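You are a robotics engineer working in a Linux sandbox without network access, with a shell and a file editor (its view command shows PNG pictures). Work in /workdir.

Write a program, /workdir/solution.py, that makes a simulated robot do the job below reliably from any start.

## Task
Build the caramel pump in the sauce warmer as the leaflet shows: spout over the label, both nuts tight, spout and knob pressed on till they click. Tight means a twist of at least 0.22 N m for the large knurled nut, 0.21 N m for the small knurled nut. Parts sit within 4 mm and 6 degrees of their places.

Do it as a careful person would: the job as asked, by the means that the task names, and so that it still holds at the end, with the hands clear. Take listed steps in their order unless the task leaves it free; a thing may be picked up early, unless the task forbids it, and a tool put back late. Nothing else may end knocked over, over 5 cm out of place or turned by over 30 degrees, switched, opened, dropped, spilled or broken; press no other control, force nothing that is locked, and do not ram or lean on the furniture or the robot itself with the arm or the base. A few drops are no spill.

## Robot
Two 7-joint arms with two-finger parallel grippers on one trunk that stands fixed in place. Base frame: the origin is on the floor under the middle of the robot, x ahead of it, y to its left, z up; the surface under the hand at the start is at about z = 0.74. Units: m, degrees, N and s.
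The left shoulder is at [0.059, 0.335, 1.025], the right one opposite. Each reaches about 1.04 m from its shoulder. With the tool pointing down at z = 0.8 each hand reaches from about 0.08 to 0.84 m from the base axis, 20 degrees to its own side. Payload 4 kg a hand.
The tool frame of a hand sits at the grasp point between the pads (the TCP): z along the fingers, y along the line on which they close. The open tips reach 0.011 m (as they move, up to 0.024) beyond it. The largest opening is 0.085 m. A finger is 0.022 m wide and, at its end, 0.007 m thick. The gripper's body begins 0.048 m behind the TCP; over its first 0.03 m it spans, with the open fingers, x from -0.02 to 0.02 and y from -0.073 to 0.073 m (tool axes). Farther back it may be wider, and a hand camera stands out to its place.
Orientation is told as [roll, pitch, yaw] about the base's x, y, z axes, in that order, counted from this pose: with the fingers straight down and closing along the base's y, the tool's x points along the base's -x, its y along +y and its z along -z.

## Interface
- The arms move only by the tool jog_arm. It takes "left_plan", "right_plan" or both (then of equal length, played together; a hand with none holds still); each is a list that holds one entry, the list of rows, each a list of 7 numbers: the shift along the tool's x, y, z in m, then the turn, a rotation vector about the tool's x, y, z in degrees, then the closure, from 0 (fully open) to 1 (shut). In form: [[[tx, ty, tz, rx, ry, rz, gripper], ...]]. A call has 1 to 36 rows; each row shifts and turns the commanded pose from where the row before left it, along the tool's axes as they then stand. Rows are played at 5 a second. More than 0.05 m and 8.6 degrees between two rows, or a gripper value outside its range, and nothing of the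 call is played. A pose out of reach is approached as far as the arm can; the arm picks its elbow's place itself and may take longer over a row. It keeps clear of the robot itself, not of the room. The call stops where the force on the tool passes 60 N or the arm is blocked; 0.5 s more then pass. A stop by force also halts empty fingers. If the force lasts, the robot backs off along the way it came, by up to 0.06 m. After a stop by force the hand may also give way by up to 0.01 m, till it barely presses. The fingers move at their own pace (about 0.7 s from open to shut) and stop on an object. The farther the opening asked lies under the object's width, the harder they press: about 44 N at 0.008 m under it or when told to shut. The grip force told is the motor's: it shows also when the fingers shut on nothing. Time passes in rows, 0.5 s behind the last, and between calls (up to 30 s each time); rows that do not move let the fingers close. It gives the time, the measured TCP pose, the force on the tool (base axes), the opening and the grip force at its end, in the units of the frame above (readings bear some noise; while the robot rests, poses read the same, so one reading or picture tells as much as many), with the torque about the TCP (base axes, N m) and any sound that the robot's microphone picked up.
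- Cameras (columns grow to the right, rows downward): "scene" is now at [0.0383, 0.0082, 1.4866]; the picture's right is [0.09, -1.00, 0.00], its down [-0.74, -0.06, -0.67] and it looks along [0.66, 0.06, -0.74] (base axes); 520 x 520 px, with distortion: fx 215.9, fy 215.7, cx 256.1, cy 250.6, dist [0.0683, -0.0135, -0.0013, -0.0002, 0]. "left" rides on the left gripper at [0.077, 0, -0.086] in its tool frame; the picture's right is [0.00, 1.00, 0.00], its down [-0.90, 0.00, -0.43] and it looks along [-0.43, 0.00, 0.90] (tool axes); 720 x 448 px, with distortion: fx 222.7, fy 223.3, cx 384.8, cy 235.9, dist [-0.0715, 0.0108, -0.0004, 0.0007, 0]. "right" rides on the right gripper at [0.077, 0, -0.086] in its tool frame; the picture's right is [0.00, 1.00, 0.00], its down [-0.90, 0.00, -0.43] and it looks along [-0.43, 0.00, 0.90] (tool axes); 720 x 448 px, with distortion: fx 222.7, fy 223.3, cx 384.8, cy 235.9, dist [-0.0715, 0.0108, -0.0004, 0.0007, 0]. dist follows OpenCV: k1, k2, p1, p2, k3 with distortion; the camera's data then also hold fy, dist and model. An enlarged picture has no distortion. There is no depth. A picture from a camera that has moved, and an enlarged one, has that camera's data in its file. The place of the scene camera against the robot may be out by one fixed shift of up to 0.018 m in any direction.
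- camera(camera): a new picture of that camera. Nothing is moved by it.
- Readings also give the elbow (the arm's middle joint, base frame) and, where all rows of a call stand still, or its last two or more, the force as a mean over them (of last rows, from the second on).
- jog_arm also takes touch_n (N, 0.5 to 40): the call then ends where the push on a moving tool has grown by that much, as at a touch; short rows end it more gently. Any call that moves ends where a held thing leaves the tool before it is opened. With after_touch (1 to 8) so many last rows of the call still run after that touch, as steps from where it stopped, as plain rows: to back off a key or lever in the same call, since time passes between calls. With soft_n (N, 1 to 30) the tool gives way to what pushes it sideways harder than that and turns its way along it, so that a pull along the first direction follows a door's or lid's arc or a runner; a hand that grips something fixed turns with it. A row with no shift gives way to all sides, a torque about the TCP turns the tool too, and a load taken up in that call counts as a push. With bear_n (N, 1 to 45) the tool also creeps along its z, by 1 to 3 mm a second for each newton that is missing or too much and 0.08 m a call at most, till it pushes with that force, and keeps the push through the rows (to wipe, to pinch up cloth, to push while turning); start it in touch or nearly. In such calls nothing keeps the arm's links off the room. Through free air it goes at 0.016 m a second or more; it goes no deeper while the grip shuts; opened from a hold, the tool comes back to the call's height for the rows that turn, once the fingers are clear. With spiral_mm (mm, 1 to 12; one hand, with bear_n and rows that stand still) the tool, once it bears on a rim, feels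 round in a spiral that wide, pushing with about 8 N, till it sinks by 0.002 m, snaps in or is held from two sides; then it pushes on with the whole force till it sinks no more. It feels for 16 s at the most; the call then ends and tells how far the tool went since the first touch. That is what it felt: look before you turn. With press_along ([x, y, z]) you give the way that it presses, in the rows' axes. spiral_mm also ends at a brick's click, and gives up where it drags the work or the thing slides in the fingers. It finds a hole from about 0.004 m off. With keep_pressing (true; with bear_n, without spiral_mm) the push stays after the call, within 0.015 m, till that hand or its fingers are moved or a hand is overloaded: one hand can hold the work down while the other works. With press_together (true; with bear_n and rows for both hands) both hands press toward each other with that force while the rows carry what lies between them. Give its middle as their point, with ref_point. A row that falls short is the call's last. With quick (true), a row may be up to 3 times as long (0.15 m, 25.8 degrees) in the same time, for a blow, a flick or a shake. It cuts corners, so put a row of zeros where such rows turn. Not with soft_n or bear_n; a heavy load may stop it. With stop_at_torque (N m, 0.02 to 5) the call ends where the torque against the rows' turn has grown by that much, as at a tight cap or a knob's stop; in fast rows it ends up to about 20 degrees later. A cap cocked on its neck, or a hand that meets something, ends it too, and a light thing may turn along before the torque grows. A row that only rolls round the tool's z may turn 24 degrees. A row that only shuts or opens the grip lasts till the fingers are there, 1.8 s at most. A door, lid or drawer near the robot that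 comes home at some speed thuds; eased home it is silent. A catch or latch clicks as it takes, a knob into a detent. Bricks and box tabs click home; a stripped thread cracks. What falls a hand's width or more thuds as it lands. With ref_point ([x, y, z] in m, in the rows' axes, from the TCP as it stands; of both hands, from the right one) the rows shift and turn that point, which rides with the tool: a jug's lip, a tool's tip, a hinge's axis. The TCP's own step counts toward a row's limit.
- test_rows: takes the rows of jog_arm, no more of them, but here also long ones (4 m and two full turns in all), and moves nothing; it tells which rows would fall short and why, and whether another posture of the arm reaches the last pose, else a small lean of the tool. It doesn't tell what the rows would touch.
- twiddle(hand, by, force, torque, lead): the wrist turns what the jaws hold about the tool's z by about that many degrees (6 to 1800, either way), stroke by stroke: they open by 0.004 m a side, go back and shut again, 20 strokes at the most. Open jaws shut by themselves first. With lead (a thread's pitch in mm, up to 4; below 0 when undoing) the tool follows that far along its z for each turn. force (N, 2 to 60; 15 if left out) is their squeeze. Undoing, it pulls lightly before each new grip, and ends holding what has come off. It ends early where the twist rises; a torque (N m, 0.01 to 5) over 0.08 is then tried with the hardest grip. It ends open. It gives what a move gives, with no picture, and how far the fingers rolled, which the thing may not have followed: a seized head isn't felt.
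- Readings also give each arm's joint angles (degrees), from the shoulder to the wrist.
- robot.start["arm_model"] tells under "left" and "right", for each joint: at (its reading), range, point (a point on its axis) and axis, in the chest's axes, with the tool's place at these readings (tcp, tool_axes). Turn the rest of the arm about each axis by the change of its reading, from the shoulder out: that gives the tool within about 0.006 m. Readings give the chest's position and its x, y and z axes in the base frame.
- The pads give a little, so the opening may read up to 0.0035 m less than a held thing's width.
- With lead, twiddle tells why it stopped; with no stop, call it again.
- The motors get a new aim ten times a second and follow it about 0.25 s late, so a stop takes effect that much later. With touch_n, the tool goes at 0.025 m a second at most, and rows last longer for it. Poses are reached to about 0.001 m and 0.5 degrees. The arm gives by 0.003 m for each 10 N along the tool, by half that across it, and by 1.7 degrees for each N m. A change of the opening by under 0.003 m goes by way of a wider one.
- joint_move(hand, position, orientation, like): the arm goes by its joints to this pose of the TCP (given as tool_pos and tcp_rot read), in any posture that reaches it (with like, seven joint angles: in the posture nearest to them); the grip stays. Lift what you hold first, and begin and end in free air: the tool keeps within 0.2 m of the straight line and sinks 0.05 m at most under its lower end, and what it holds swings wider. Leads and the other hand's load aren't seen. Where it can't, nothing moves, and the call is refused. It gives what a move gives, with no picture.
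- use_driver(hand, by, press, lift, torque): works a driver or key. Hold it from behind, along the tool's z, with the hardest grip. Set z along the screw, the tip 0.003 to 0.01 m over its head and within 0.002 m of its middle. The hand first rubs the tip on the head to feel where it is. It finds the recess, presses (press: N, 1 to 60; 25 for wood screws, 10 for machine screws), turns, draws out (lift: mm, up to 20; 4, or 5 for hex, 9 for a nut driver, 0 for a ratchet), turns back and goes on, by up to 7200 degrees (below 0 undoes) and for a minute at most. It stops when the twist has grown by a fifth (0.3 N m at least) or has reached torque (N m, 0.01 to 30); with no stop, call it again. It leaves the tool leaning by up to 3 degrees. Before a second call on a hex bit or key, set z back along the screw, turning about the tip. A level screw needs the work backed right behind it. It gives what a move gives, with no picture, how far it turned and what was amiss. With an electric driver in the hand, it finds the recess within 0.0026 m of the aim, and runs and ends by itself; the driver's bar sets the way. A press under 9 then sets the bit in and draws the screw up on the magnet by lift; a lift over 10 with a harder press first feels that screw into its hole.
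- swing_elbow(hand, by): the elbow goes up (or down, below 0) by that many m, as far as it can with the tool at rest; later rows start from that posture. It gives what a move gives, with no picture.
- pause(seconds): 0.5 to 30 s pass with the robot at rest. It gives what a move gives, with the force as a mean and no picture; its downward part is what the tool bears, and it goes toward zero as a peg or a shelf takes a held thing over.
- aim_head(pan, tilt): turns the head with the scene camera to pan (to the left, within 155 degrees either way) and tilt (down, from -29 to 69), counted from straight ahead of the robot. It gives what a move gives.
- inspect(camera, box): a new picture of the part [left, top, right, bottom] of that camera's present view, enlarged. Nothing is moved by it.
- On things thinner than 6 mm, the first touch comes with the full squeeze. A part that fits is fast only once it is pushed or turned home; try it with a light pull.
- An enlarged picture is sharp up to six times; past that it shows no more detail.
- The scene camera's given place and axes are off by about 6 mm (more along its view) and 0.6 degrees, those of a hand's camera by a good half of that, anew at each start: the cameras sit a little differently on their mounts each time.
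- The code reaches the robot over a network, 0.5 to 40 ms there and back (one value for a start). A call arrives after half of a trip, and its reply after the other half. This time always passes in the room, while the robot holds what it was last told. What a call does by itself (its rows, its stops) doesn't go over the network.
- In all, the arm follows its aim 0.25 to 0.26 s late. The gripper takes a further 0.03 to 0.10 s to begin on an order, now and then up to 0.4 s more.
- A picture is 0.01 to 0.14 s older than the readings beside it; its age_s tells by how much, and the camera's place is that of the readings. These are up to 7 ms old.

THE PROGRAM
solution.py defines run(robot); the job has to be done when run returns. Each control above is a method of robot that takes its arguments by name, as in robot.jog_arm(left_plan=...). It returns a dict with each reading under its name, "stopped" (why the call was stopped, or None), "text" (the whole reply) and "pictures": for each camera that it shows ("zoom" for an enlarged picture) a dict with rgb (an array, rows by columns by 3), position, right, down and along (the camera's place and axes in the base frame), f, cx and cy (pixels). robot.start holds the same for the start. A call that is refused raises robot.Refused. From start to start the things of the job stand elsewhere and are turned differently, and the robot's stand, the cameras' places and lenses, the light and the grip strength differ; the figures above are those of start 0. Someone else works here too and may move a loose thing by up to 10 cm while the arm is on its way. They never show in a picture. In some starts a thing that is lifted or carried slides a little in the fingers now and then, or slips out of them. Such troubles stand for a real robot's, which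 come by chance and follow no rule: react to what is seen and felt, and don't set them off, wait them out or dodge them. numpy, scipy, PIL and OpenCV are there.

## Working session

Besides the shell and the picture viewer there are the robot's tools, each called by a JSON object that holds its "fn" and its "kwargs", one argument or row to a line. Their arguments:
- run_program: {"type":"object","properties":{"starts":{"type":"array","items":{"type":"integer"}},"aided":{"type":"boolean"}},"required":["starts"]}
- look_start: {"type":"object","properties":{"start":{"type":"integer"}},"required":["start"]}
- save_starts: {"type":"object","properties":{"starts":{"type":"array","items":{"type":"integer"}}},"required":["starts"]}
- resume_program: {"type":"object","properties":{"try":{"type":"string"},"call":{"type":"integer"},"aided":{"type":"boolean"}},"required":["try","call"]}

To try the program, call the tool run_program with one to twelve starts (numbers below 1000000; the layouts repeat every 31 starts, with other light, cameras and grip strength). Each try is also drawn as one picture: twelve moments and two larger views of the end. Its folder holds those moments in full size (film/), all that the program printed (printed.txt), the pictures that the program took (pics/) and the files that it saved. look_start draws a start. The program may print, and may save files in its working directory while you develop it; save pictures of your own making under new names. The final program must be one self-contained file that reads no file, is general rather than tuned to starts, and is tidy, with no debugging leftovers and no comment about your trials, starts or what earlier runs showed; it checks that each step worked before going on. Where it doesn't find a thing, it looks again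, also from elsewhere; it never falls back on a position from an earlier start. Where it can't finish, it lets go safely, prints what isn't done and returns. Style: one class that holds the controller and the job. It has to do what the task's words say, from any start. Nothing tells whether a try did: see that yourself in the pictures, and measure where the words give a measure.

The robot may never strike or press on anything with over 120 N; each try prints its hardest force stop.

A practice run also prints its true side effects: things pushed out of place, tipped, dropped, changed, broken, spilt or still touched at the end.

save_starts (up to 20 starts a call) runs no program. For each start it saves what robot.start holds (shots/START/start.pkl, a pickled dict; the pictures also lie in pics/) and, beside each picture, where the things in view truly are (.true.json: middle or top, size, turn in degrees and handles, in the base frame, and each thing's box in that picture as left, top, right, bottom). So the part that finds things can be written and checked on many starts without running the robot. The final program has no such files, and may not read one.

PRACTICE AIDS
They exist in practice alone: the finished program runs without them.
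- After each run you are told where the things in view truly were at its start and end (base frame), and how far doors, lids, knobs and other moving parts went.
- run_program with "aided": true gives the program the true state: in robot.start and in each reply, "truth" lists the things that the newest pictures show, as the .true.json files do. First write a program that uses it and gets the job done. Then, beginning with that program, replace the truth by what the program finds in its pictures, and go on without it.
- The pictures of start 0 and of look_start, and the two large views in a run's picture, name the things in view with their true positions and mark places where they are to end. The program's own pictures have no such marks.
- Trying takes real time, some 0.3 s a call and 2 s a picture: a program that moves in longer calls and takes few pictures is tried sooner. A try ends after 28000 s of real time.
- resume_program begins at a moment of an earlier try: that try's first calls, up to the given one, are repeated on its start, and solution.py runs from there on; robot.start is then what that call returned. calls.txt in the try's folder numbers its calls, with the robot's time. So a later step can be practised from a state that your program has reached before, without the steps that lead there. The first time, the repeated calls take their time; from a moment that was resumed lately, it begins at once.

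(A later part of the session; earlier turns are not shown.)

{"fn": "run_program", "kwargs": {
  "starts": [258,259,260,261,262,263,264,265,266,267],
  "aided": true
}}

```text
start 258: the program ran to its end; ended at 762 s after 298 calls; force stops 0; side effects: none; picture: runs/034_start258/film.png
truly, at the start (base frame, m): sauce well middle [0.6, 0.053, 0.787], turned -106.0 degrees; pump body middle [0.429, 0.098, 0.796], turned -97.0 degrees; large valve ball middle [0.674, -0.266, 0.749], turned 139.0 degrees; small valve ball middle [0.516, -0.113, 0.746], turned 36.0 degrees; pump spring middle [0.45, -0.381, 0.767], turned -126.0 degrees; pump plunger middle [0.456, -0.262, 0.784], turned 13.0 degrees; pump cover middle [0.578, 0.315, 0.745], turned 44.0 degrees; portion collar middle [0.791, -0.498, 0.746], turned -158.0 degrees; portion collar middle [0.838, -0.244, 0.746], turned -112.0 degrees; large knurled nut middle [0.73, -0.488, 0.749], turned -164.0 degrees; small knurled nut middle [0.926, -0.221, 0.749], turned -152.0 degrees; pump spout middle [0.756, -0.271, 0.749], turned 170.0 degrees; brown pump knob middle [0.661, -0.351, 0.752], turned -99.0 degrees; drying board middle [0.575, -0.375, 0.753], turned -90.0 degrees
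truly, at the end (base frame, m): sauce well middle [0.661, -0.11, 0.8], turned -90.0 degrees; pump body middle [0.671, -0.184, 0.828], turned 82.0 degrees; large valve ball middle [0.674, -0.266, 0.749], turned 139.0 degrees; small valve ball middle [0.516, -0.113, 0.746], turned 36.0 degrees; pump spring middle [0.45, -0.381, 0.767], turned -126.0 degrees; pump plunger middle [0.456, -0.262, 0.784], turned 13.0 degrees; pump cover middle [0.578, 0.315, 0.745], turned 44.0 degrees; portion collar middle [0.791, -0.498, 0.746], turned -158.0 degrees; portion collar middle [0.838, -0.244, 0.746], turned -112.0 degrees; large knurled nut middle [0.73, -0.488, 0.749], turned -164.0 degrees; small knurled nut middle [0.926, -0.221, 0.749], turned -152.0 degrees; pump spout middle [0.756, -0.271, 0.749], turned 170.0 degrees; brown pump knob middle [0.661, -0.351, 0.752], turned -99.0 degrees; red tape gun middle [0.467, 0.845, 0.769], turned -70.0 degrees; drying board middle [0.575, -0.375, 0.753], turned -90.0 degrees
~~~~~~~~~~~~~~^^^
  File "solution.py", line 1568, in plan_drag
    raise RuntimeError(f'no hand gets at the {thing.name}')
RuntimeError: no hand gets at the body
298 762s end cpu 267 108 pics 389 MB

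start 259: the program ran to its end; ended at 2174 s after 916 calls; force stops 0; side effects: none; picture: runs/034_start259/film.png
truly, at the start (base frame, m): sauce well middle [0.6, 0.065, 0.787], turned 99.0 degrees; pump body middle [0.541, 0.188, 0.796], turned 13.0 degrees; large valve ball middle [0.799, -0.44, 0.749], turned 163.0 degrees; small valve ball middle [0.451, -0.034, 0.746], turned 123.0 degrees; pump spring middle [0.833, -0.233, 0.767], turned 127.0 degrees; pump plunger middle [0.667, -0.361, 0.784], turned -140.0 degrees; pump cover middle [0.515, 0.357, 0.745], turned -96.0 degrees; portion collar middle [0.578, -0.155, 0.746], turned -60.0 degrees; portion collar middle [0.487, -0.401, 0.746], turned -159.0 degrees; large knurled nut middle [0.431, -0.26, 0.749], turned 124.0 degrees; small knurled nut middle [0.679, -0.432, 0.749], turned 117.0 degrees; pump spout middle [0.848, -0.389, 0.749], turned -59.0 degrees; brown pump knob middle [0.732, -0.231, 0.752], turned 94.0 degrees; drying board middle [0.575, -0.325, 0.753], turned -90.0 degrees
truly, at the end (base frame, m): sauce well middle [0.66, -0.06, 0.799], turned -91.0 degrees; pump body middle [0.66, -0.06, 0.812], turned -92.0 degrees; large valve ball middle [0.687, -0.061, 0.775], turned 159.0 degrees; small valve ball middle [0.623, -0.059, 0.772], turned 123.0 degrees; pump plunger middle [0.688, -0.06, 0.885], turned -111.0 degrees; pump cover middle [0.66, -0.06, 0.852], turned -91.0 degrees; portion collar middle [0.688, -0.06, 0.881], turned -39.0 degrees; portion collar middle [0.688, -0.06, 0.893], turned 23.0 degrees; large knurled nut middle [0.688, -0.061, 0.866], turned 39.0 degrees; small knurled nut middle [0.624, -0.059, 0.866], turned 126.0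 degrees; pump spout middle [0.584, -0.059, 0.888], turned -90.0 degrees; brown pump knob middle [0.688, -0.06, 0.93], turned 157.0 degrees; red tape gun middle [0.468, 0.894, 0.769], turned -70.0 degrees; drying board middle [0.575, -0.325, 0.753], turned -90.0 degrees
nob True  [68. 59. 45. 42.] err[-0.1 -0.2 -0. ] tilt 0.0/0 |body err[-1.4 -1.   0.7] tilt 0.0/0 yaw1.6 |plunger err[-0.8 -0.2 -0.1] tilt 1.1/0
The pump is built.
916 2174s end cpu 420 194 pics 417 MB

start 260: the program ran to its end; ended at 805 s after 322 calls; force stops 0; side effects: none; picture: runs/034_start260/film.png
truly, at the start (base frame, m): sauce well middle [0.439, 0.171, 0.787], turned -140.0 degrees; pump body middle [0.684, 0.209, 0.796], turned 6.0 degrees; large valve ball middle [0.45, 0.051, 0.749], turned -127.0 degrees; small valve ball middle [0.608, -0.07, 0.746], turned -153.0 degrees; pump spring middle [0.508, -0.122, 0.775], turned -128.0 degrees; pump plunger middle [0.423, -0.138, 0.784], turned -9.0 degrees; pump cover middle [0.528, 0.327, 0.745], turned 86.0 degrees; portion collar middle [0.784, -0.083, 0.746], turned -49.0 degrees; portion collar middle [0.661, -0.156, 0.746], turned -132.0 degrees; large knurled nut middle [0.641, -0.087, 0.749], turned 61.0 degrees; small knurled nut middle [0.519, -0.046, 0.749], turned -167.0 degrees; pump spout middle [0.458, -0.455, 0.749], turned 24.0 degrees; brown pump knob middle [0.754, -0.344, 0.752], turned -177.0 degrees; drying board middle [0.536, -0.226, 0.753], turned -90.0 degrees; leaflet middle [0.83, 0.351, 0.873], turned -91.0 degrees
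truly, at the end (base frame, m): sauce well middle [0.61, 0.039, 0.799], turned -90.0 degrees; pump body middle [0.61, 0.068, 0.866], turned -96.0 degrees; large valve ball middle [0.45, 0.051, 0.749], turned -127.0 degrees; small valve ball middle [0.608, -0.07, 0.746], turned -153.0 degrees; pump spring middle [0.508, -0.122, 0.775], turned -128.0 degrees; pump plunger middle [0.423, -0.138, 0.784], turned -9.0 degrees; pump cover middle [0.528, 0.327, 0.745], turned 86.0 degrees; portion collar middle [0.784, -0.083, 0.746], turned -49.0 degrees; portion collar middle [0.661, -0.156, 0.746], turned -132.0 degrees; large knurled nut middle [0.641, -0.087, 0.749], turned 61.0 degrees; small knurled nut middle [0.519, -0.046, 0.749], turned -167.0 degrees; pump spout middle [0.458, -0.455, 0.749], turned 24.0 degrees; brown pump knob middle [0.754, -0.344, 0.752], turned -177.0 degrees
~~~~~~~~~~~~~~^^^
  File "solution.py", line 1568, in plan_drag
    raise RuntimeError(f'no hand gets at the {thing.name}')
RuntimeError: no hand gets at the body
322 805s end cpu 279 108 pics 397 MB

start 261: the program ran to its end; ended at 948 s after 382 calls; force stops 0; side effects: none; picture: runs/034_start261/film.png
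truly, at the start (base frame, m): sauce well middle [0.636, 0.261, 0.787], turned 89.0 degrees; pump body middle [0.462, 0.196, 0.796], turned -158.0 degrees; large valve ball middle [0.475, 0.002, 0.749], turned -122.0 degrees; small valve ball middle [0.589, -0.273, 0.746], turned 162.0 degrees; pump spring middle [0.57, -0.022, 0.767], turned -65.0 degrees; pump plunger middle [0.48, -0.163, 0.792], turned -95.0 degrees; pump cover middle [0.56, 0.465, 0.745], turned -143.0 degrees; portion collar middle [0.531, 0.06, 0.746], turned -67.0 degrees; portion collar middle [0.45, 0.021, 0.746], turned 89.0 degrees; large knurled nut middle [0.793, -0.07, 0.749], turned -13.0 degrees; small knurled nut middle [0.782, 0.044, 0.749], turned 56.0 degrees; pump spout middle [0.869, -0.224, 0.749], turned 34.0 degrees; brown pump knob middle [0.706, 0.026, 0.752], turned 123.0 degrees; drying board middle [0.462, -0.147, 0.753], turned -80.0 degrees
truly, at the end (base frame, m): sauce well middle [0.61, 0.14, 0.799], turned 90.0 degrees; pump body middle [0.61, 0.141, 0.812], turned -90.0 degrees; large valve ball middle [0.639, 0.141, 0.775], turned -42.0 degrees; small valve ball middle [0.573, 0.141, 0.772], turned -146.0 degrees; pump spring middle [0.638, 0.141, 0.813], turned -51.0 degrees; pump plunger middle [0.676, 0.141, 0.853], turned -113.0 degrees; pump cover middle [0.56, 0.465, 0.745], turned -143.0 degrees; portion collar middle [0.531, 0.06, 0.746], turned -67.0 degrees; portion collar middle [0.45, 0.021, 0.746], turned 89.0 degrees; large knurled nut middle [0.793, -0.07, 0.749], turned -13.0 degrees; small knurled nut middle [0.782, 0.044, 0.749], turned 56.0 degrees; pump spout middle [0.869, -0.224, 0.749], turned 34.0 degrees; brown pump knob middle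 [0.706, 0.026, 0.752], turned 123.0 degrees; green pop mould middle [0.567, -0.805, 0.79], turned -90.0 degrees; orange pop mould middle [0.567, -0.865, 0.79], turned -90.0 degrees; pink pop mould middle [0.653, -0.805, 0.79], turned -90.0 degrees
~~~~~~~~~~~~^^^
  File "solution.py", line 1568, in plan_drag
    raise RuntimeError(f'no hand gets at the {thing.name}')
RuntimeError: no hand gets at the plunger
382 948s end cpu 226 80 pics 405 MB

start 262: the program ran to its end; ended at 1263 s after 532 calls; force stops 0; side effects: none; picture: runs/034_start262/film.png
truly, at the start (base frame, m): sauce well middle [0.394, -0.076, 0.787], turned -118.0 degrees; pump body middle [0.665, 0.231, 0.796], turned 166.0 degrees; large valve ball middle [0.657, -0.069, 0.761], turned 60.0 degrees; small valve ball middle [0.589, -0.231, 0.746], turned -99.0 degrees; pump spring middle [0.816, -0.297, 0.767], turned -176.0 degrees; pump plunger middle [0.789, -0.218, 0.784], turned -174.0 degrees; pump cover middle [0.487, 0.367, 0.745], turned -50.0 degrees; portion collar middle [0.429, -0.228, 0.746], turned -82.0 degrees; portion collar middle [0.753, -0.408, 0.746], turned -132.0 degrees; large knurled nut middle [0.859, -0.095, 0.749], turned -150.0 degrees; small knurled nut middle [0.593, -0.529, 0.749], turned -34.0 degrees; pump spout middle [0.692, -0.204, 0.749], turned -148.0 degrees; brown pump knob middle [0.641, -0.372, 0.752], turned 34.0 degrees; drying board middle [0.525, -0.325, 0.753], turned -90.0 degrees; leaflet middle [0.833, 0.205, 0.873], turned -86.0 degrees
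truly, at the end (base frame, m): sauce well middle [0.611, -0.061, 0.799], turned -90.0 degrees; pump body middle [0.612, -0.061, 0.812], turned -90.0 degrees; large valve ball middle [0.64, -0.061, 0.775], turned 38.0 degrees; small valve ball middle [0.576, -0.062, 0.772], turned -98.0 degrees; pump spring middle [0.639, -0.061, 0.813], turned 50.0 degrees; pump plunger middle [0.639, -0.062, 0.885], turned -161.0 degrees; pump cover middle [0.613, -0.061, 0.852], turned -90.0 degrees; portion collar middle [0.639, -0.061, 0.881], turned 17.0 degrees; portion collar middle [0.639, -0.062, 0.893], turned -81.0 degrees; large knurled nut middle [0.64, -0.061, 0.866], turned -145.0 degrees; small knurled nut middle [0.576, -0.061, 0.866], turned 0.0 degrees; pump spout middle [0.536, -0.062, 0.888], turned -90.0 degrees; brown pump knob middle [0.639, -0.062, 0.93], turned 63.0 degrees; red tape gun middle [0.417, 0.895, 0.769], turned -70.0 degrees; drying board middle [0.525, -0.325, 0.753], turned -90.0 degrees
knob True  [77. 67. 53. 51.] err[ 0.7  0.6 -0. ] tilt 0.0/0 |body err[-0.9 -0.1  0.4] tilt 0.2/0 yaw0.4 |plunger err[ 0.5  0.7 -0.1] tilt 0.9/0
The pump is built.
532 1263s end cpu 194 97 pics 376 MB

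start 263: the program ran to its end; ended at 1111 s after 433 calls; force stops 0; side effects: none; picture: runs/034_start263/film.png
truly, at the start (base frame, m): sauce well middle [0.457, 0.215, 0.787], turned 42.0 degrees; pump body middle [0.644, 0.184, 0.796], turned -85.0 degrees; large valve ball middle [0.695, 0.122, 0.749], turned -118.0 degrees; small valve ball middle [0.833, -0.368, 0.746], turned 12.0 degrees; pump spring middle [0.722, -0.059, 0.767], turned 133.0 degrees; pump plunger middle [0.708, -0.278, 0.784], turned 93.0 degrees; pump cover middle [0.593, 0.394, 0.745], turned 138.0 degrees; portion collar middle [0.764, -0.285, 0.746], turned -95.0 degrees; portion collar middle [0.601, -0.281, 0.746], turned -10.0 degrees; large knurled nut middle [0.465, -0.008, 0.749], turned -100.0 degrees; small knurled nut middle [0.8, -0.071, 0.749], turned 137.0 degrees; pump spout middle [0.473, -0.288, 0.751], turned 178.0 degrees; brown pump knob middle [0.705, -0.207, 0.752], turned 144.0 degrees; drying board middle [0.424, -0.201, 0.753], turned -94.0 degrees
truly, at the end (base frame, m): sauce well middle [0.61, 0.04, 0.799], turned 89.0 degrees; pump body middle [0.61, 0.041, 0.812], turned -91.0 degrees; large valve ball middle [0.639, 0.041, 0.775], turned -122.0 degrees; small valve ball middle [0.574, 0.043, 0.772], turned 73.0 degrees; pump spring middle [0.638, 0.04, 0.813], turned 107.0 degrees; pump plunger middle [0.638, 0.04, 0.885], turned 136.0 degrees; pump cover middle [0.611, 0.041, 0.852], turned -91.0 degrees; portion collar middle [0.638, 0.04, 0.893], turned -57.0 degrees; portion collar middle [0.638, 0.04, 0.881], turned 9.0 degrees; large knurled nut middle [0.638, 0.04, 0.866], turned -143.0 degrees; small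 knurled nut middle [0.574, 0.042, 0.866], turned 143.0 degrees; pump spout middle [0.535, 0.042, 0.888], turned -90.0 degrees; brown pump knob middle [0.638, 0.04, 0.93], turned 160.0 degrees
knob True  [74. 65. 51. 47.] err[ 0.7  0.2 -0. ] tilt 0.0/0 |body err[ 1.4 -0.2  0.3] tilt 0.1/0 yaw1.1 |plunger err[-0.2  0.1 -0.1] tilt 0.9/0
The pump is built.
433 1111s end cpu 168 84 pics 350 MB

start 264: the program ran to its end; ended at 1075 s after 450 calls; force stops 0; side effects: none; picture: runs/034_start264/film.png
truly, at the start (base frame, m): sauce well middle [0.475, 0.1, 0.787], turned -73.0 degrees; pump body middle [0.655, 0.12, 0.796], turned -107.0 degrees; large valve ball middle [0.449, -0.113, 0.749], turned -91.0 degrees; small valve ball middle [0.705, -0.204, 0.746], turned 103.0 degrees; pump spring middle [0.598, -0.425, 0.767], turned -107.0 degrees; pump plunger middle [0.542, -0.511, 0.784], turned -34.0 degrees; pump cover middle [0.522, 0.392, 0.745], turned 162.0 degrees; portion collar middle [0.731, -0.155, 0.746], turned 154.0 degrees; portion collar middle [0.729, 0.013, 0.746], turned 91.0 degrees; large knurled nut middle [0.354, -0.095, 0.749], turned 123.0 degrees; small knurled nut middle [0.418, -0.102, 0.749], turned 105.0 degrees; pump spout middle [0.753, -0.331, 0.749], turned 100.0 degrees; brown pump knob middle [0.616, -0.358, 0.752], turned 8.0 degrees; drying board middle [0.525, -0.325, 0.753], turned -90.0 degrees; leaflet middle [0.882, 0.15, 0.873], turned -89.0 degrees
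truly, at the end (base frame, m): sauce well middle [0.61, -0.059, 0.799], turned -90.0 degrees; pump body middle [0.61, -0.059, 0.812], turned -89.0 degrees; large valve ball middle [0.638, -0.058, 0.775], turned -60.0 degrees; small valve ball middle [0.573, -0.06, 0.772], turned 120.0 degrees; pump spring middle [0.637, -0.059, 0.813], turned -65.0 degrees; pump plunger middle [0.644, -0.057, 0.886], turned 9.0 degrees; pump cover middle [0.61, -0.059, 0.852], turned -88.0 degrees; portion collar middle [0.731, -0.155, 0.746], turned 154.0 degrees; portion collar middle [0.729, 0.013, 0.746], turned 91.0 degrees; large knurled nut middle [0.611, -0.071, 0.873], turned 110.0 degrees; small knurled nut middle [0.574, -0.06, 0.866], turned 82.0 degrees; pump spout middle [0.753, -0.331, 0.749], turned 100.0 degrees; brown pump knob middle [0.616, -0.358, 0.752], turned 8.0 degrees; red tape gun middle [0.417, 0.895, 0.769], turned -70.0 degrees; drying board middle [0.525, -0.317, 0.753], turned -90.0 degrees
~~~~~~~~^^^
  File "solution.py", line 1568, in plan_drag
    raise RuntimeError(f'no hand gets at the {thing.name}')
RuntimeError: no hand gets at the large nut
450 1075s end cpu 280 114 pics 463 MB

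start 265: the program ran to its end; ended at 592 s after 270 calls; force stops 0; side effects: none; picture: runs/034_start265/film.png
truly, at the start (base frame, m): sauce well middle [0.668, 0.076, 0.787], turned -18.0 degrees; pump body middle [0.615, 0.228, 0.796], turned 98.0 degrees; large valve ball middle [0.783, -0.303, 0.749], turned 96.0 degrees; pump spring middle [0.641, -0.287, 0.767], turned -8.0 degrees; pump plunger middle [0.694, -0.256, 0.784], turned 150.0 degrees; pump cover middle [0.408, 0.003, 0.745], turned -62.0 degrees; portion collar middle [0.756, -0.2, 0.746], turned 162.0 degrees; portion collar middle [0.832, -0.326, 0.746], turned 157.0 degrees; large knurled nut middle [0.492, -0.186, 0.749], turned 90.0 degrees; small knurled nut middle [0.388, -0.154, 0.749], turned 69.0 degrees; pump spout middle [0.657, -0.585, 0.749], turned 112.0 degrees; brown pump knob middle [0.848, -0.42, 0.752], turned 88.0 degrees; drying board middle [0.525, -0.375, 0.753], turned -90.0 degrees
truly, at the end (base frame, m): sauce well middle [0.611, -0.111, 0.799], turned -90.0 degrees; pump body middle [0.612, -0.112, 0.812], turned -90.0 degrees; large valve ball middle [0.641, -0.111, 0.775], turned 102.0 degrees; pump spring middle [0.641, -0.112, 0.813], turned 17.0 degrees; pump plunger middle [0.853, -0.079, 0.75], turned -100.0 degrees; pump cover middle [0.408, 0.003, 0.745], turned -62.0 degrees; portion collar middle [0.756, -0.2, 0.746], turned 162.0 degrees; portion collar middle [0.832, -0.326, 0.746], turned 157.0 degrees; large knurled nut middle [0.492, -0.186, 0.749], turned 90.0 degrees; small knurled nut middle [0.388, -0.154, 0.749], turned 69.0 degrees; pump spout middle [0.657, -0.585, 0.749], turned 112.0 degrees; brown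 pump knob middle [0.848, -0.42, 0.752], turned 88.0 degrees; red tape gun middle [0.417, 0.845, 0.769], turned -70.0 degrees; drying board middle [0.525, -0.375, 0.753], turned -90.0 degrees
~~~~~~~~~~~~^^^
  File "solution.py", line 1568, in plan_drag
    raise RuntimeError(f'no hand gets at the {thing.name}')
RuntimeError: no hand gets at the plunger
270 592s end cpu 167 62 pics 354 MB

start 266: the program ran to its end; ended at 968 s after 440 calls; force stops 0; side effects: none; picture: runs/034_start266/film.png
truly, at the start (base frame, m): sauce well middle [0.538, 0.155, 0.787], turned -93.0 degrees; pump body middle [0.701, 0.213, 0.796], turned -64.0 degrees; large valve ball middle [0.526, 0.08, 0.749], turned 99.0 degrees; small valve ball middle [0.447, 0.01, 0.746], turned 156.0 degrees; pump spring middle [0.487, -0.438, 0.767], turned 13.0 degrees; pump plunger middle [0.456, -0.145, 0.784], turned 176.0 degrees; pump cover middle [0.5, 0.286, 0.745], turned 29.0 degrees; portion collar middle [0.69, -0.414, 0.746], turned 89.0 degrees; portion collar middle [0.703, -0.215, 0.746], turned 146.0 degrees; large knurled nut middle [0.467, -0.303, 0.749], turned 9.0 degrees; small knurled nut middle [0.873, -0.299, 0.749], turned -50.0 degrees; pump spout middle [0.741, -0.436, 0.749], turned 122.0 degrees; brown pump knob middle [0.786, -0.183, 0.752], turned 97.0 degrees; drying board middle [0.575, -0.275, 0.753], turned -90.0 degrees
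truly, at the end (base frame, m): sauce well middle [0.66, -0.009, 0.799], turned -90.0 degrees; pump body middle [0.661, -0.009, 0.812], turned -90.0 degrees; large valve ball middle [0.689, -0.009, 0.775], turned -4.0 degrees; small valve ball middle [0.625, -0.009, 0.772], turned 173.0 degrees; pump spring middle [0.689, -0.01, 0.813], turned 90.0 degrees; pump plunger middle [0.689, -0.008, 0.885], turned -139.0 degrees; pump cover middle [0.66, -0.009, 0.852], turned -90.0 degrees; portion collar middle [0.69, -0.414, 0.746], turned 89.0 degrees; portion collar middle [0.703, -0.215, 0.746], turned 146.0 degrees; large knurled nut middle [0.467, -0.303, 0.749], turned 9.0 degrees; small knurled nut middle [0.654, -0.029, 0.872], turned 49.0 degrees; pump spout middle [0.741, -0.436, 0.749], turned 122.0 degrees; brown pump knob middle [0.786, -0.183, 0.752], turned 97.0 degrees
~~~~~~~~~^^^
  File "solution.py", line 1568, in plan_drag
    raise RuntimeError(f'no hand gets at the {thing.name}')
RuntimeError: no hand gets at the small nut
440 968s end cpu 290 123 pics 416 MB

start 267: the program ran to its end; ended at 1516 s after 678 calls; force stops 0; side effects: cp knob on the floor; picture: runs/034_start267/film.png
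truly, at the start (base frame, m): sauce well middle [0.704, 0.107, 0.787], turned 46.0 degrees; pump body middle [0.551, 0.129, 0.796], turned -85.0 degrees; large valve ball middle [0.642, -0.388, 0.749], turned -66.0 degrees; small valve ball middle [0.601, -0.302, 0.754], turned -117.0 degrees; pump spring middle [0.494, -0.294, 0.752], turned -91.0 degrees; pump plunger middle [0.442, -0.2, 0.784], turned 132.0 degrees; pump cover middle [0.65, 0.31, 0.745], turned 134.0 degrees; portion collar middle [0.767, -0.381, 0.746], turned 68.0 degrees; portion collar middle [0.42, -0.136, 0.746], turned 69.0 degrees; large knurled nut middle [0.469, -0.022, 0.749], turned -110.0 degrees; small knurled nut middle [0.403, -0.306, 0.749], turned 175.0 degrees; pump spout middle [0.877, -0.267, 0.749], turned -129.0 degrees; brown pump knob middle [0.693, -0.244, 0.752], turned -140.0 degrees; drying board middle [0.568, -0.323, 0.753], turned -89.0 degrees
truly, at the end (base frame, m): sauce well middle [0.661, -0.06, 0.799], turned 89.0 degrees; pump body middle [0.661, -0.06, 0.812], turned -92.0 degrees; large valve ball middle [0.69, -0.061, 0.775], turned -61.0 degrees; small valve ball middle [0.625, -0.058, 0.772], turned -10.0 degrees; pump spring middle [0.689, -0.062, 0.813], turned -23.0 degrees; pump plunger middle [0.689, -0.061, 0.885], turned 85.0 degrees; pump cover middle [0.662, -0.06, 0.852], turned -92.0 degrees; portion collar middle [0.689, -0.061, 0.881], turned 88.0 degrees; portion collar middle [0.689, -0.061, 0.893], turned -33.0 degrees; large knurled nut middle [0.689, -0.061, 0.866], turned -163.0 degrees; small knurled nut middle [0.625, -0.059, 0.866], turned 160.0 degrees; pump spout middle [0.586, -0.059, 0.888], turned -90.0 degrees;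 brown pump knob middle [1.056, -0.277, 0.019], turned -39.0 degrees; red tape gun middle [0.468, 0.894, 0.769], turned -70.0 degrees; drying board middle [0.568, -0.323, 0.753], turned -89.0 degrees

    ~~~~~~~~~~~^^^^^^^
  File "solution.py", line 1363, in locate
    raise RuntimeError(f'the {thing.name} was not found')
RuntimeError: the knob was not found
678 1516s end cpu 248 149 pics 408 MB
```

```bash
cd /workdir; wc -l src/*.py; ls runs | tail -15; cat dev/an.sh
```

```text
   237 src/00_head.py
   318 src/10_models.py
   228 src/20_motion.py
   349 src/30_seeing.py
   233 src/40_finding.py
   203 src/50_planning.py
   185 src/60_handling.py
   170 src/70_job.py
  1923 total
033_start253
033_start254
033_start255
033_start256
033_start257
034_start258
034_start259
034_start260
034_start261
034_start262
034_start263
034_start264
034_start265
034_start266
034_start267
#!/bin/bash
# anomalies of a batch
for d in /workdir/runs/$1_*; do echo "## ${d##*/}"; grep -v "^[0-9]* [0-9]*s \(=====\|calib\|inhand\|end\|stock\)" $d/log.txt | grep -v "thud  set_fingers\|snap  bear\|rose to the torque\|set_down True\|tighten True\|pick .* True\|lower .* True\|review .* True\|plan .* final\|study .* True 0\.[6-9][0-9] v1 moved [0-3] \|pump is built\|'touch_n': 3} stopped.*asked\|plan spout .* relay\|did not go in" | sed 's/stopped in row \([0-9]*\) (.* hand): the force on the tool changed by as much as was asked; the/touch r\1/' | cut -c1-170 | head -${2:-14}; done
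```

```bash
cd /workdir; cat src/70_job.py
```

```text
    # ----------------------------------------------------------------------------- the job

    def rod_tip(self):
        return place(self.things['plunger'].pose, 88 * MM * Z[None])[0]

    def threshold(self, step):
        """The height that a part has to clear on its way to its seat."""
        return self.rod_tip()[2] if step.part in OVER_THE_ROD else step.entry

    def seat(self, step):
        """The pose in which a part is to end."""
        base = self.things[step.base].pose
        if step.base == 'plunger':
            origin = self.rod_tip()
        else:
            origin = place(base, np.array([[step.offset, 0, step.entry - base[2, 3]]]))[0]
        from_label = self.things['warmer'].pose[:3, 0]
        lengthwise = base[:3, 0] if step.base in ('well', 'body') else from_label
        x, y, _ = lengthwise * np.sign(dot(lengthwise, from_label))
        return frame([*origin[:2], step.seat], turn(np.degrees(np.arctan2(y, x)) * Z))

    def clear(self, support):
        """Take away whatever loose part lies on or in a thing."""
        for thing in self.others(support):
            if not thing.sites or thing.name in self.built or support.pose is None:
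                continue
            foot = place(thing.pose, thing.centre[None])[0] * [1, 1, 0]
            rest = [name for name in self.things if name != support.name]
            over = -self.clearance(self.height_map(0, rest), foot[None]) > TABLE + MM
            if over and place(thing.pose, thing.points)[:, 2].min() > TABLE + 0.005:
                if not any(self.bring(thing) for _ in range(10)):
                    raise RuntimeError(f'the {thing.name} would not come off the {support.name}')

    def review(self, step, height, put=True):
        """Look at the pump from above and from the side; True if the step's part is that high.
        A part that was not put there but may have fallen in has to show much more plainly."""
        thing, seat = self.things[step.part], self.seat(step)
        seat[2, 3] = height
        thing.pose = seat
        target = place(seat, thing.points)
        target[:, 2] = np.maximum(target[:, 2], TABLE + 0.08)
        views = sum((self.look_either(target, 0.17 + 0.3 * thing.size, *side, margin=0.06)
                     for side in ((0, 0), (40, 55))), [])
        if not views:
            raise RuntimeError('no hand gets a view of the pump')
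        for view in views:
            self.maps(view)[CHANNELS.index('table')] = 200
        bases = {later.base for later in STEPS[STEPS.index(step) + 1:]} - {step.part}
        for name in bases.intersection(self.built):
            base, sway = self.things[name], 1.5 if name == 'plunger' else 0.1
            play = 1, 1, 0.1, sway, sway, 0.7
            base.pose = self.fit(base, base.pose, views, play, 2.5 * MM, np.zeros(3))
        if thing.name in GLINTS:
            seated = self.shows_in_tube(step, views[0])
        else:
            play = 1.2, 1.2, 0.1, 0.1, 0.1, 2
            poses = np.array([self.fit(thing, shifted(seat, rise * MM * Z), views, play)
                              for rise in (0, 6, 10, 14)])
            felt_home = step.pressed or step.part == 'plunger'
            ratings = self.rate(thing, poses, views) * [2 if felt_home else 1.1, 1, 1, 1]
            thing.pose = poses[ratings.argmax()]
            plain = ratings[0] > 0.2 if put else ratings[0] > PLAIN and not step.pressed
            seated = plain and ratings.argmax() == 0
        if not seated and thing.name not in self.built:
            self.find_lodged(thing, shifted(seat, 0.015 * Z), views)
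        return seated

    def find_lodged(self, thing, pose, views):
        """Look for a part that is caught askew near this pose; failing that, its place is open."""
        thing.last_seen = place(pose, thing.centre[None])[0]
        pose = self.leaning(thing, pose, views, hanging=True).pose
        thing.lodged = self.rate(thing, pose[None], views)[0] > PLAIN
        thing.pose = pose if thing.lodged else None
        thing.views, thing.missed_at, thing.dropped, thing.may_lie = views, pose[:3, 3], True, True

    def near_seat(self, step):
        """Whether a part was last seen at its seat."""
        thing = self.things[step.part]
        last = thing.last_seen if thing.pose is None else place(thing.pose, thing.centre[None])[0]
        return norm((last - place(self.seat(step), thing.centre[None])[0])[:2]) < 0.05

    def shows_in_tube(self, step, view):
        """Whether a part deep in a tube shows from above, by its glint against the tube's wall."""
        radius, bore, contrast = GLINTS[step.part]
        seat, top = self.seat(step), self.things[step.part].points[:, 2].max()
        around = (turn(np.arange(0, 360, 15)[:, None] * Z) @ X)[:, None]

        def brightest(radii, height):
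            points = place(seat, around * np.array(radii)[:, None] * MM + height * Z)
            return self.brightness(view, points).max(1)

        wall = brightest([bore], (step.entry - step.seat + top) / 2)
        glint = brightest(radius + spread(-2, 2, 0.5), top)
        return np.percentile(glint, 75) > contrast * np.median(wall)

    def tighten(self, step):
        """Screw a nut down until the twist is reached."""
        nut = self.things[step.part]
        choices, seat = self.choices(nut), self.seat(step)

        def upright(tools):
            axes = turn(swing(tools[..., :3, 2], -Z)) @ tools[..., :3, :3]
            return frame(seat[:3, 3] + (fingertip(nut.sites[0].width) + 2 * MM) * Z, axes)

        stop = self.stop(nut, choices, seat, 0, upright)
        self.check_room(stop, choices, self.room_maps(nut))
        switch = np.array([0.7 * (hand != self.active) for hand in HANDS])
        costs = stop.costs + choices.costs + switch[:, None, None]
        if np.isinf(costs.min()):
            raise RuntimeError(f'no hand reaches the {nut.name} from above')
        side, which, index = np.unravel_index(costs.argmin(), costs.shape)
        hand, grasp, tool = HANDS[side], choices.grasps[index], stop.tools[which, index]
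        self.opening[hand] = grasp.site.opening
        if not self.travel(hand, backed(tool, grasp.approach)):
            self.failed_grasps.append((hand, tool))
            return False
        tight = False
        if (self.follow(hand, [backed(tool, 0.004)], step=0.005, touch_n=6)
                and self.settle(hand, upright(tool))):
            roll = self.arm(hand)[6]
            for _ in range(4):
                reply = self.call('twiddle', hand=hand, by=1800, lead=NUT_PITCH, torque=NUT_TORQUE)
                tight = 'rose to the torque' in str(reply['stopped'])
                self.aim[hand] = self.pose(hand)
                if tight:
                    break
                lower = frame(upright(tool)[:3, 3] - 3 * MM * Z, self.aim[hand][:3, :3])
                self.settle(hand, lower, 2 * MM)
            rolled = SIDE[hand] * (self.arm(hand)[6] - roll)
            self.follow(hand, [upright(tool) @ frame(rotation=turn(angle * Z))
                               for angle in spread(rolled, 0, 8)])
        self.follow(hand, [backed(tool, 0.004), backed(tool, grasp.approach)], step=0.008)
        return tight and self.review(step, NUT_TIGHT)

    def install(self, step):
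        """Do one step of the leaflet, and again until its part is seen to sit in its place."""
        thing = self.things[step.part]
        self.clear(thing)
        for _ in range(16):
            put = self.bring(thing, step)
            if put or self.near_seat(step):
                if self.review(step, step.seat, put):
                    break
                print(f'The {thing.name} does not sit in its place.')
        else:
            raise RuntimeError(f'the {thing.name} would not go into its place')
        self.built.append(thing.name)
        self.failed_grasps = []

    def build(self):
        """Do the whole job, or tell what is left of it, and take the hands clear."""
        undone = [step.part for step in STEPS]
        try:
            self.survey()
            self.clear(self.things['warmer'])
            for step in STEPS:
                self.install(step)
                if 'nut' in step.part and not any(self.tighten(step) for _ in range(3)):
                    raise RuntimeError(f'the {step.part} did not come tight')
                undone.remove(step.part)
            print('The pump is built.')
        except Exception as trouble:
            print(f'Stopped: {trouble}. Not done: {", ".join(undone)}.')
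        if self.active:
            self.park(self.active)


def run(robot):
    PumpBuilder(robot).build()
```

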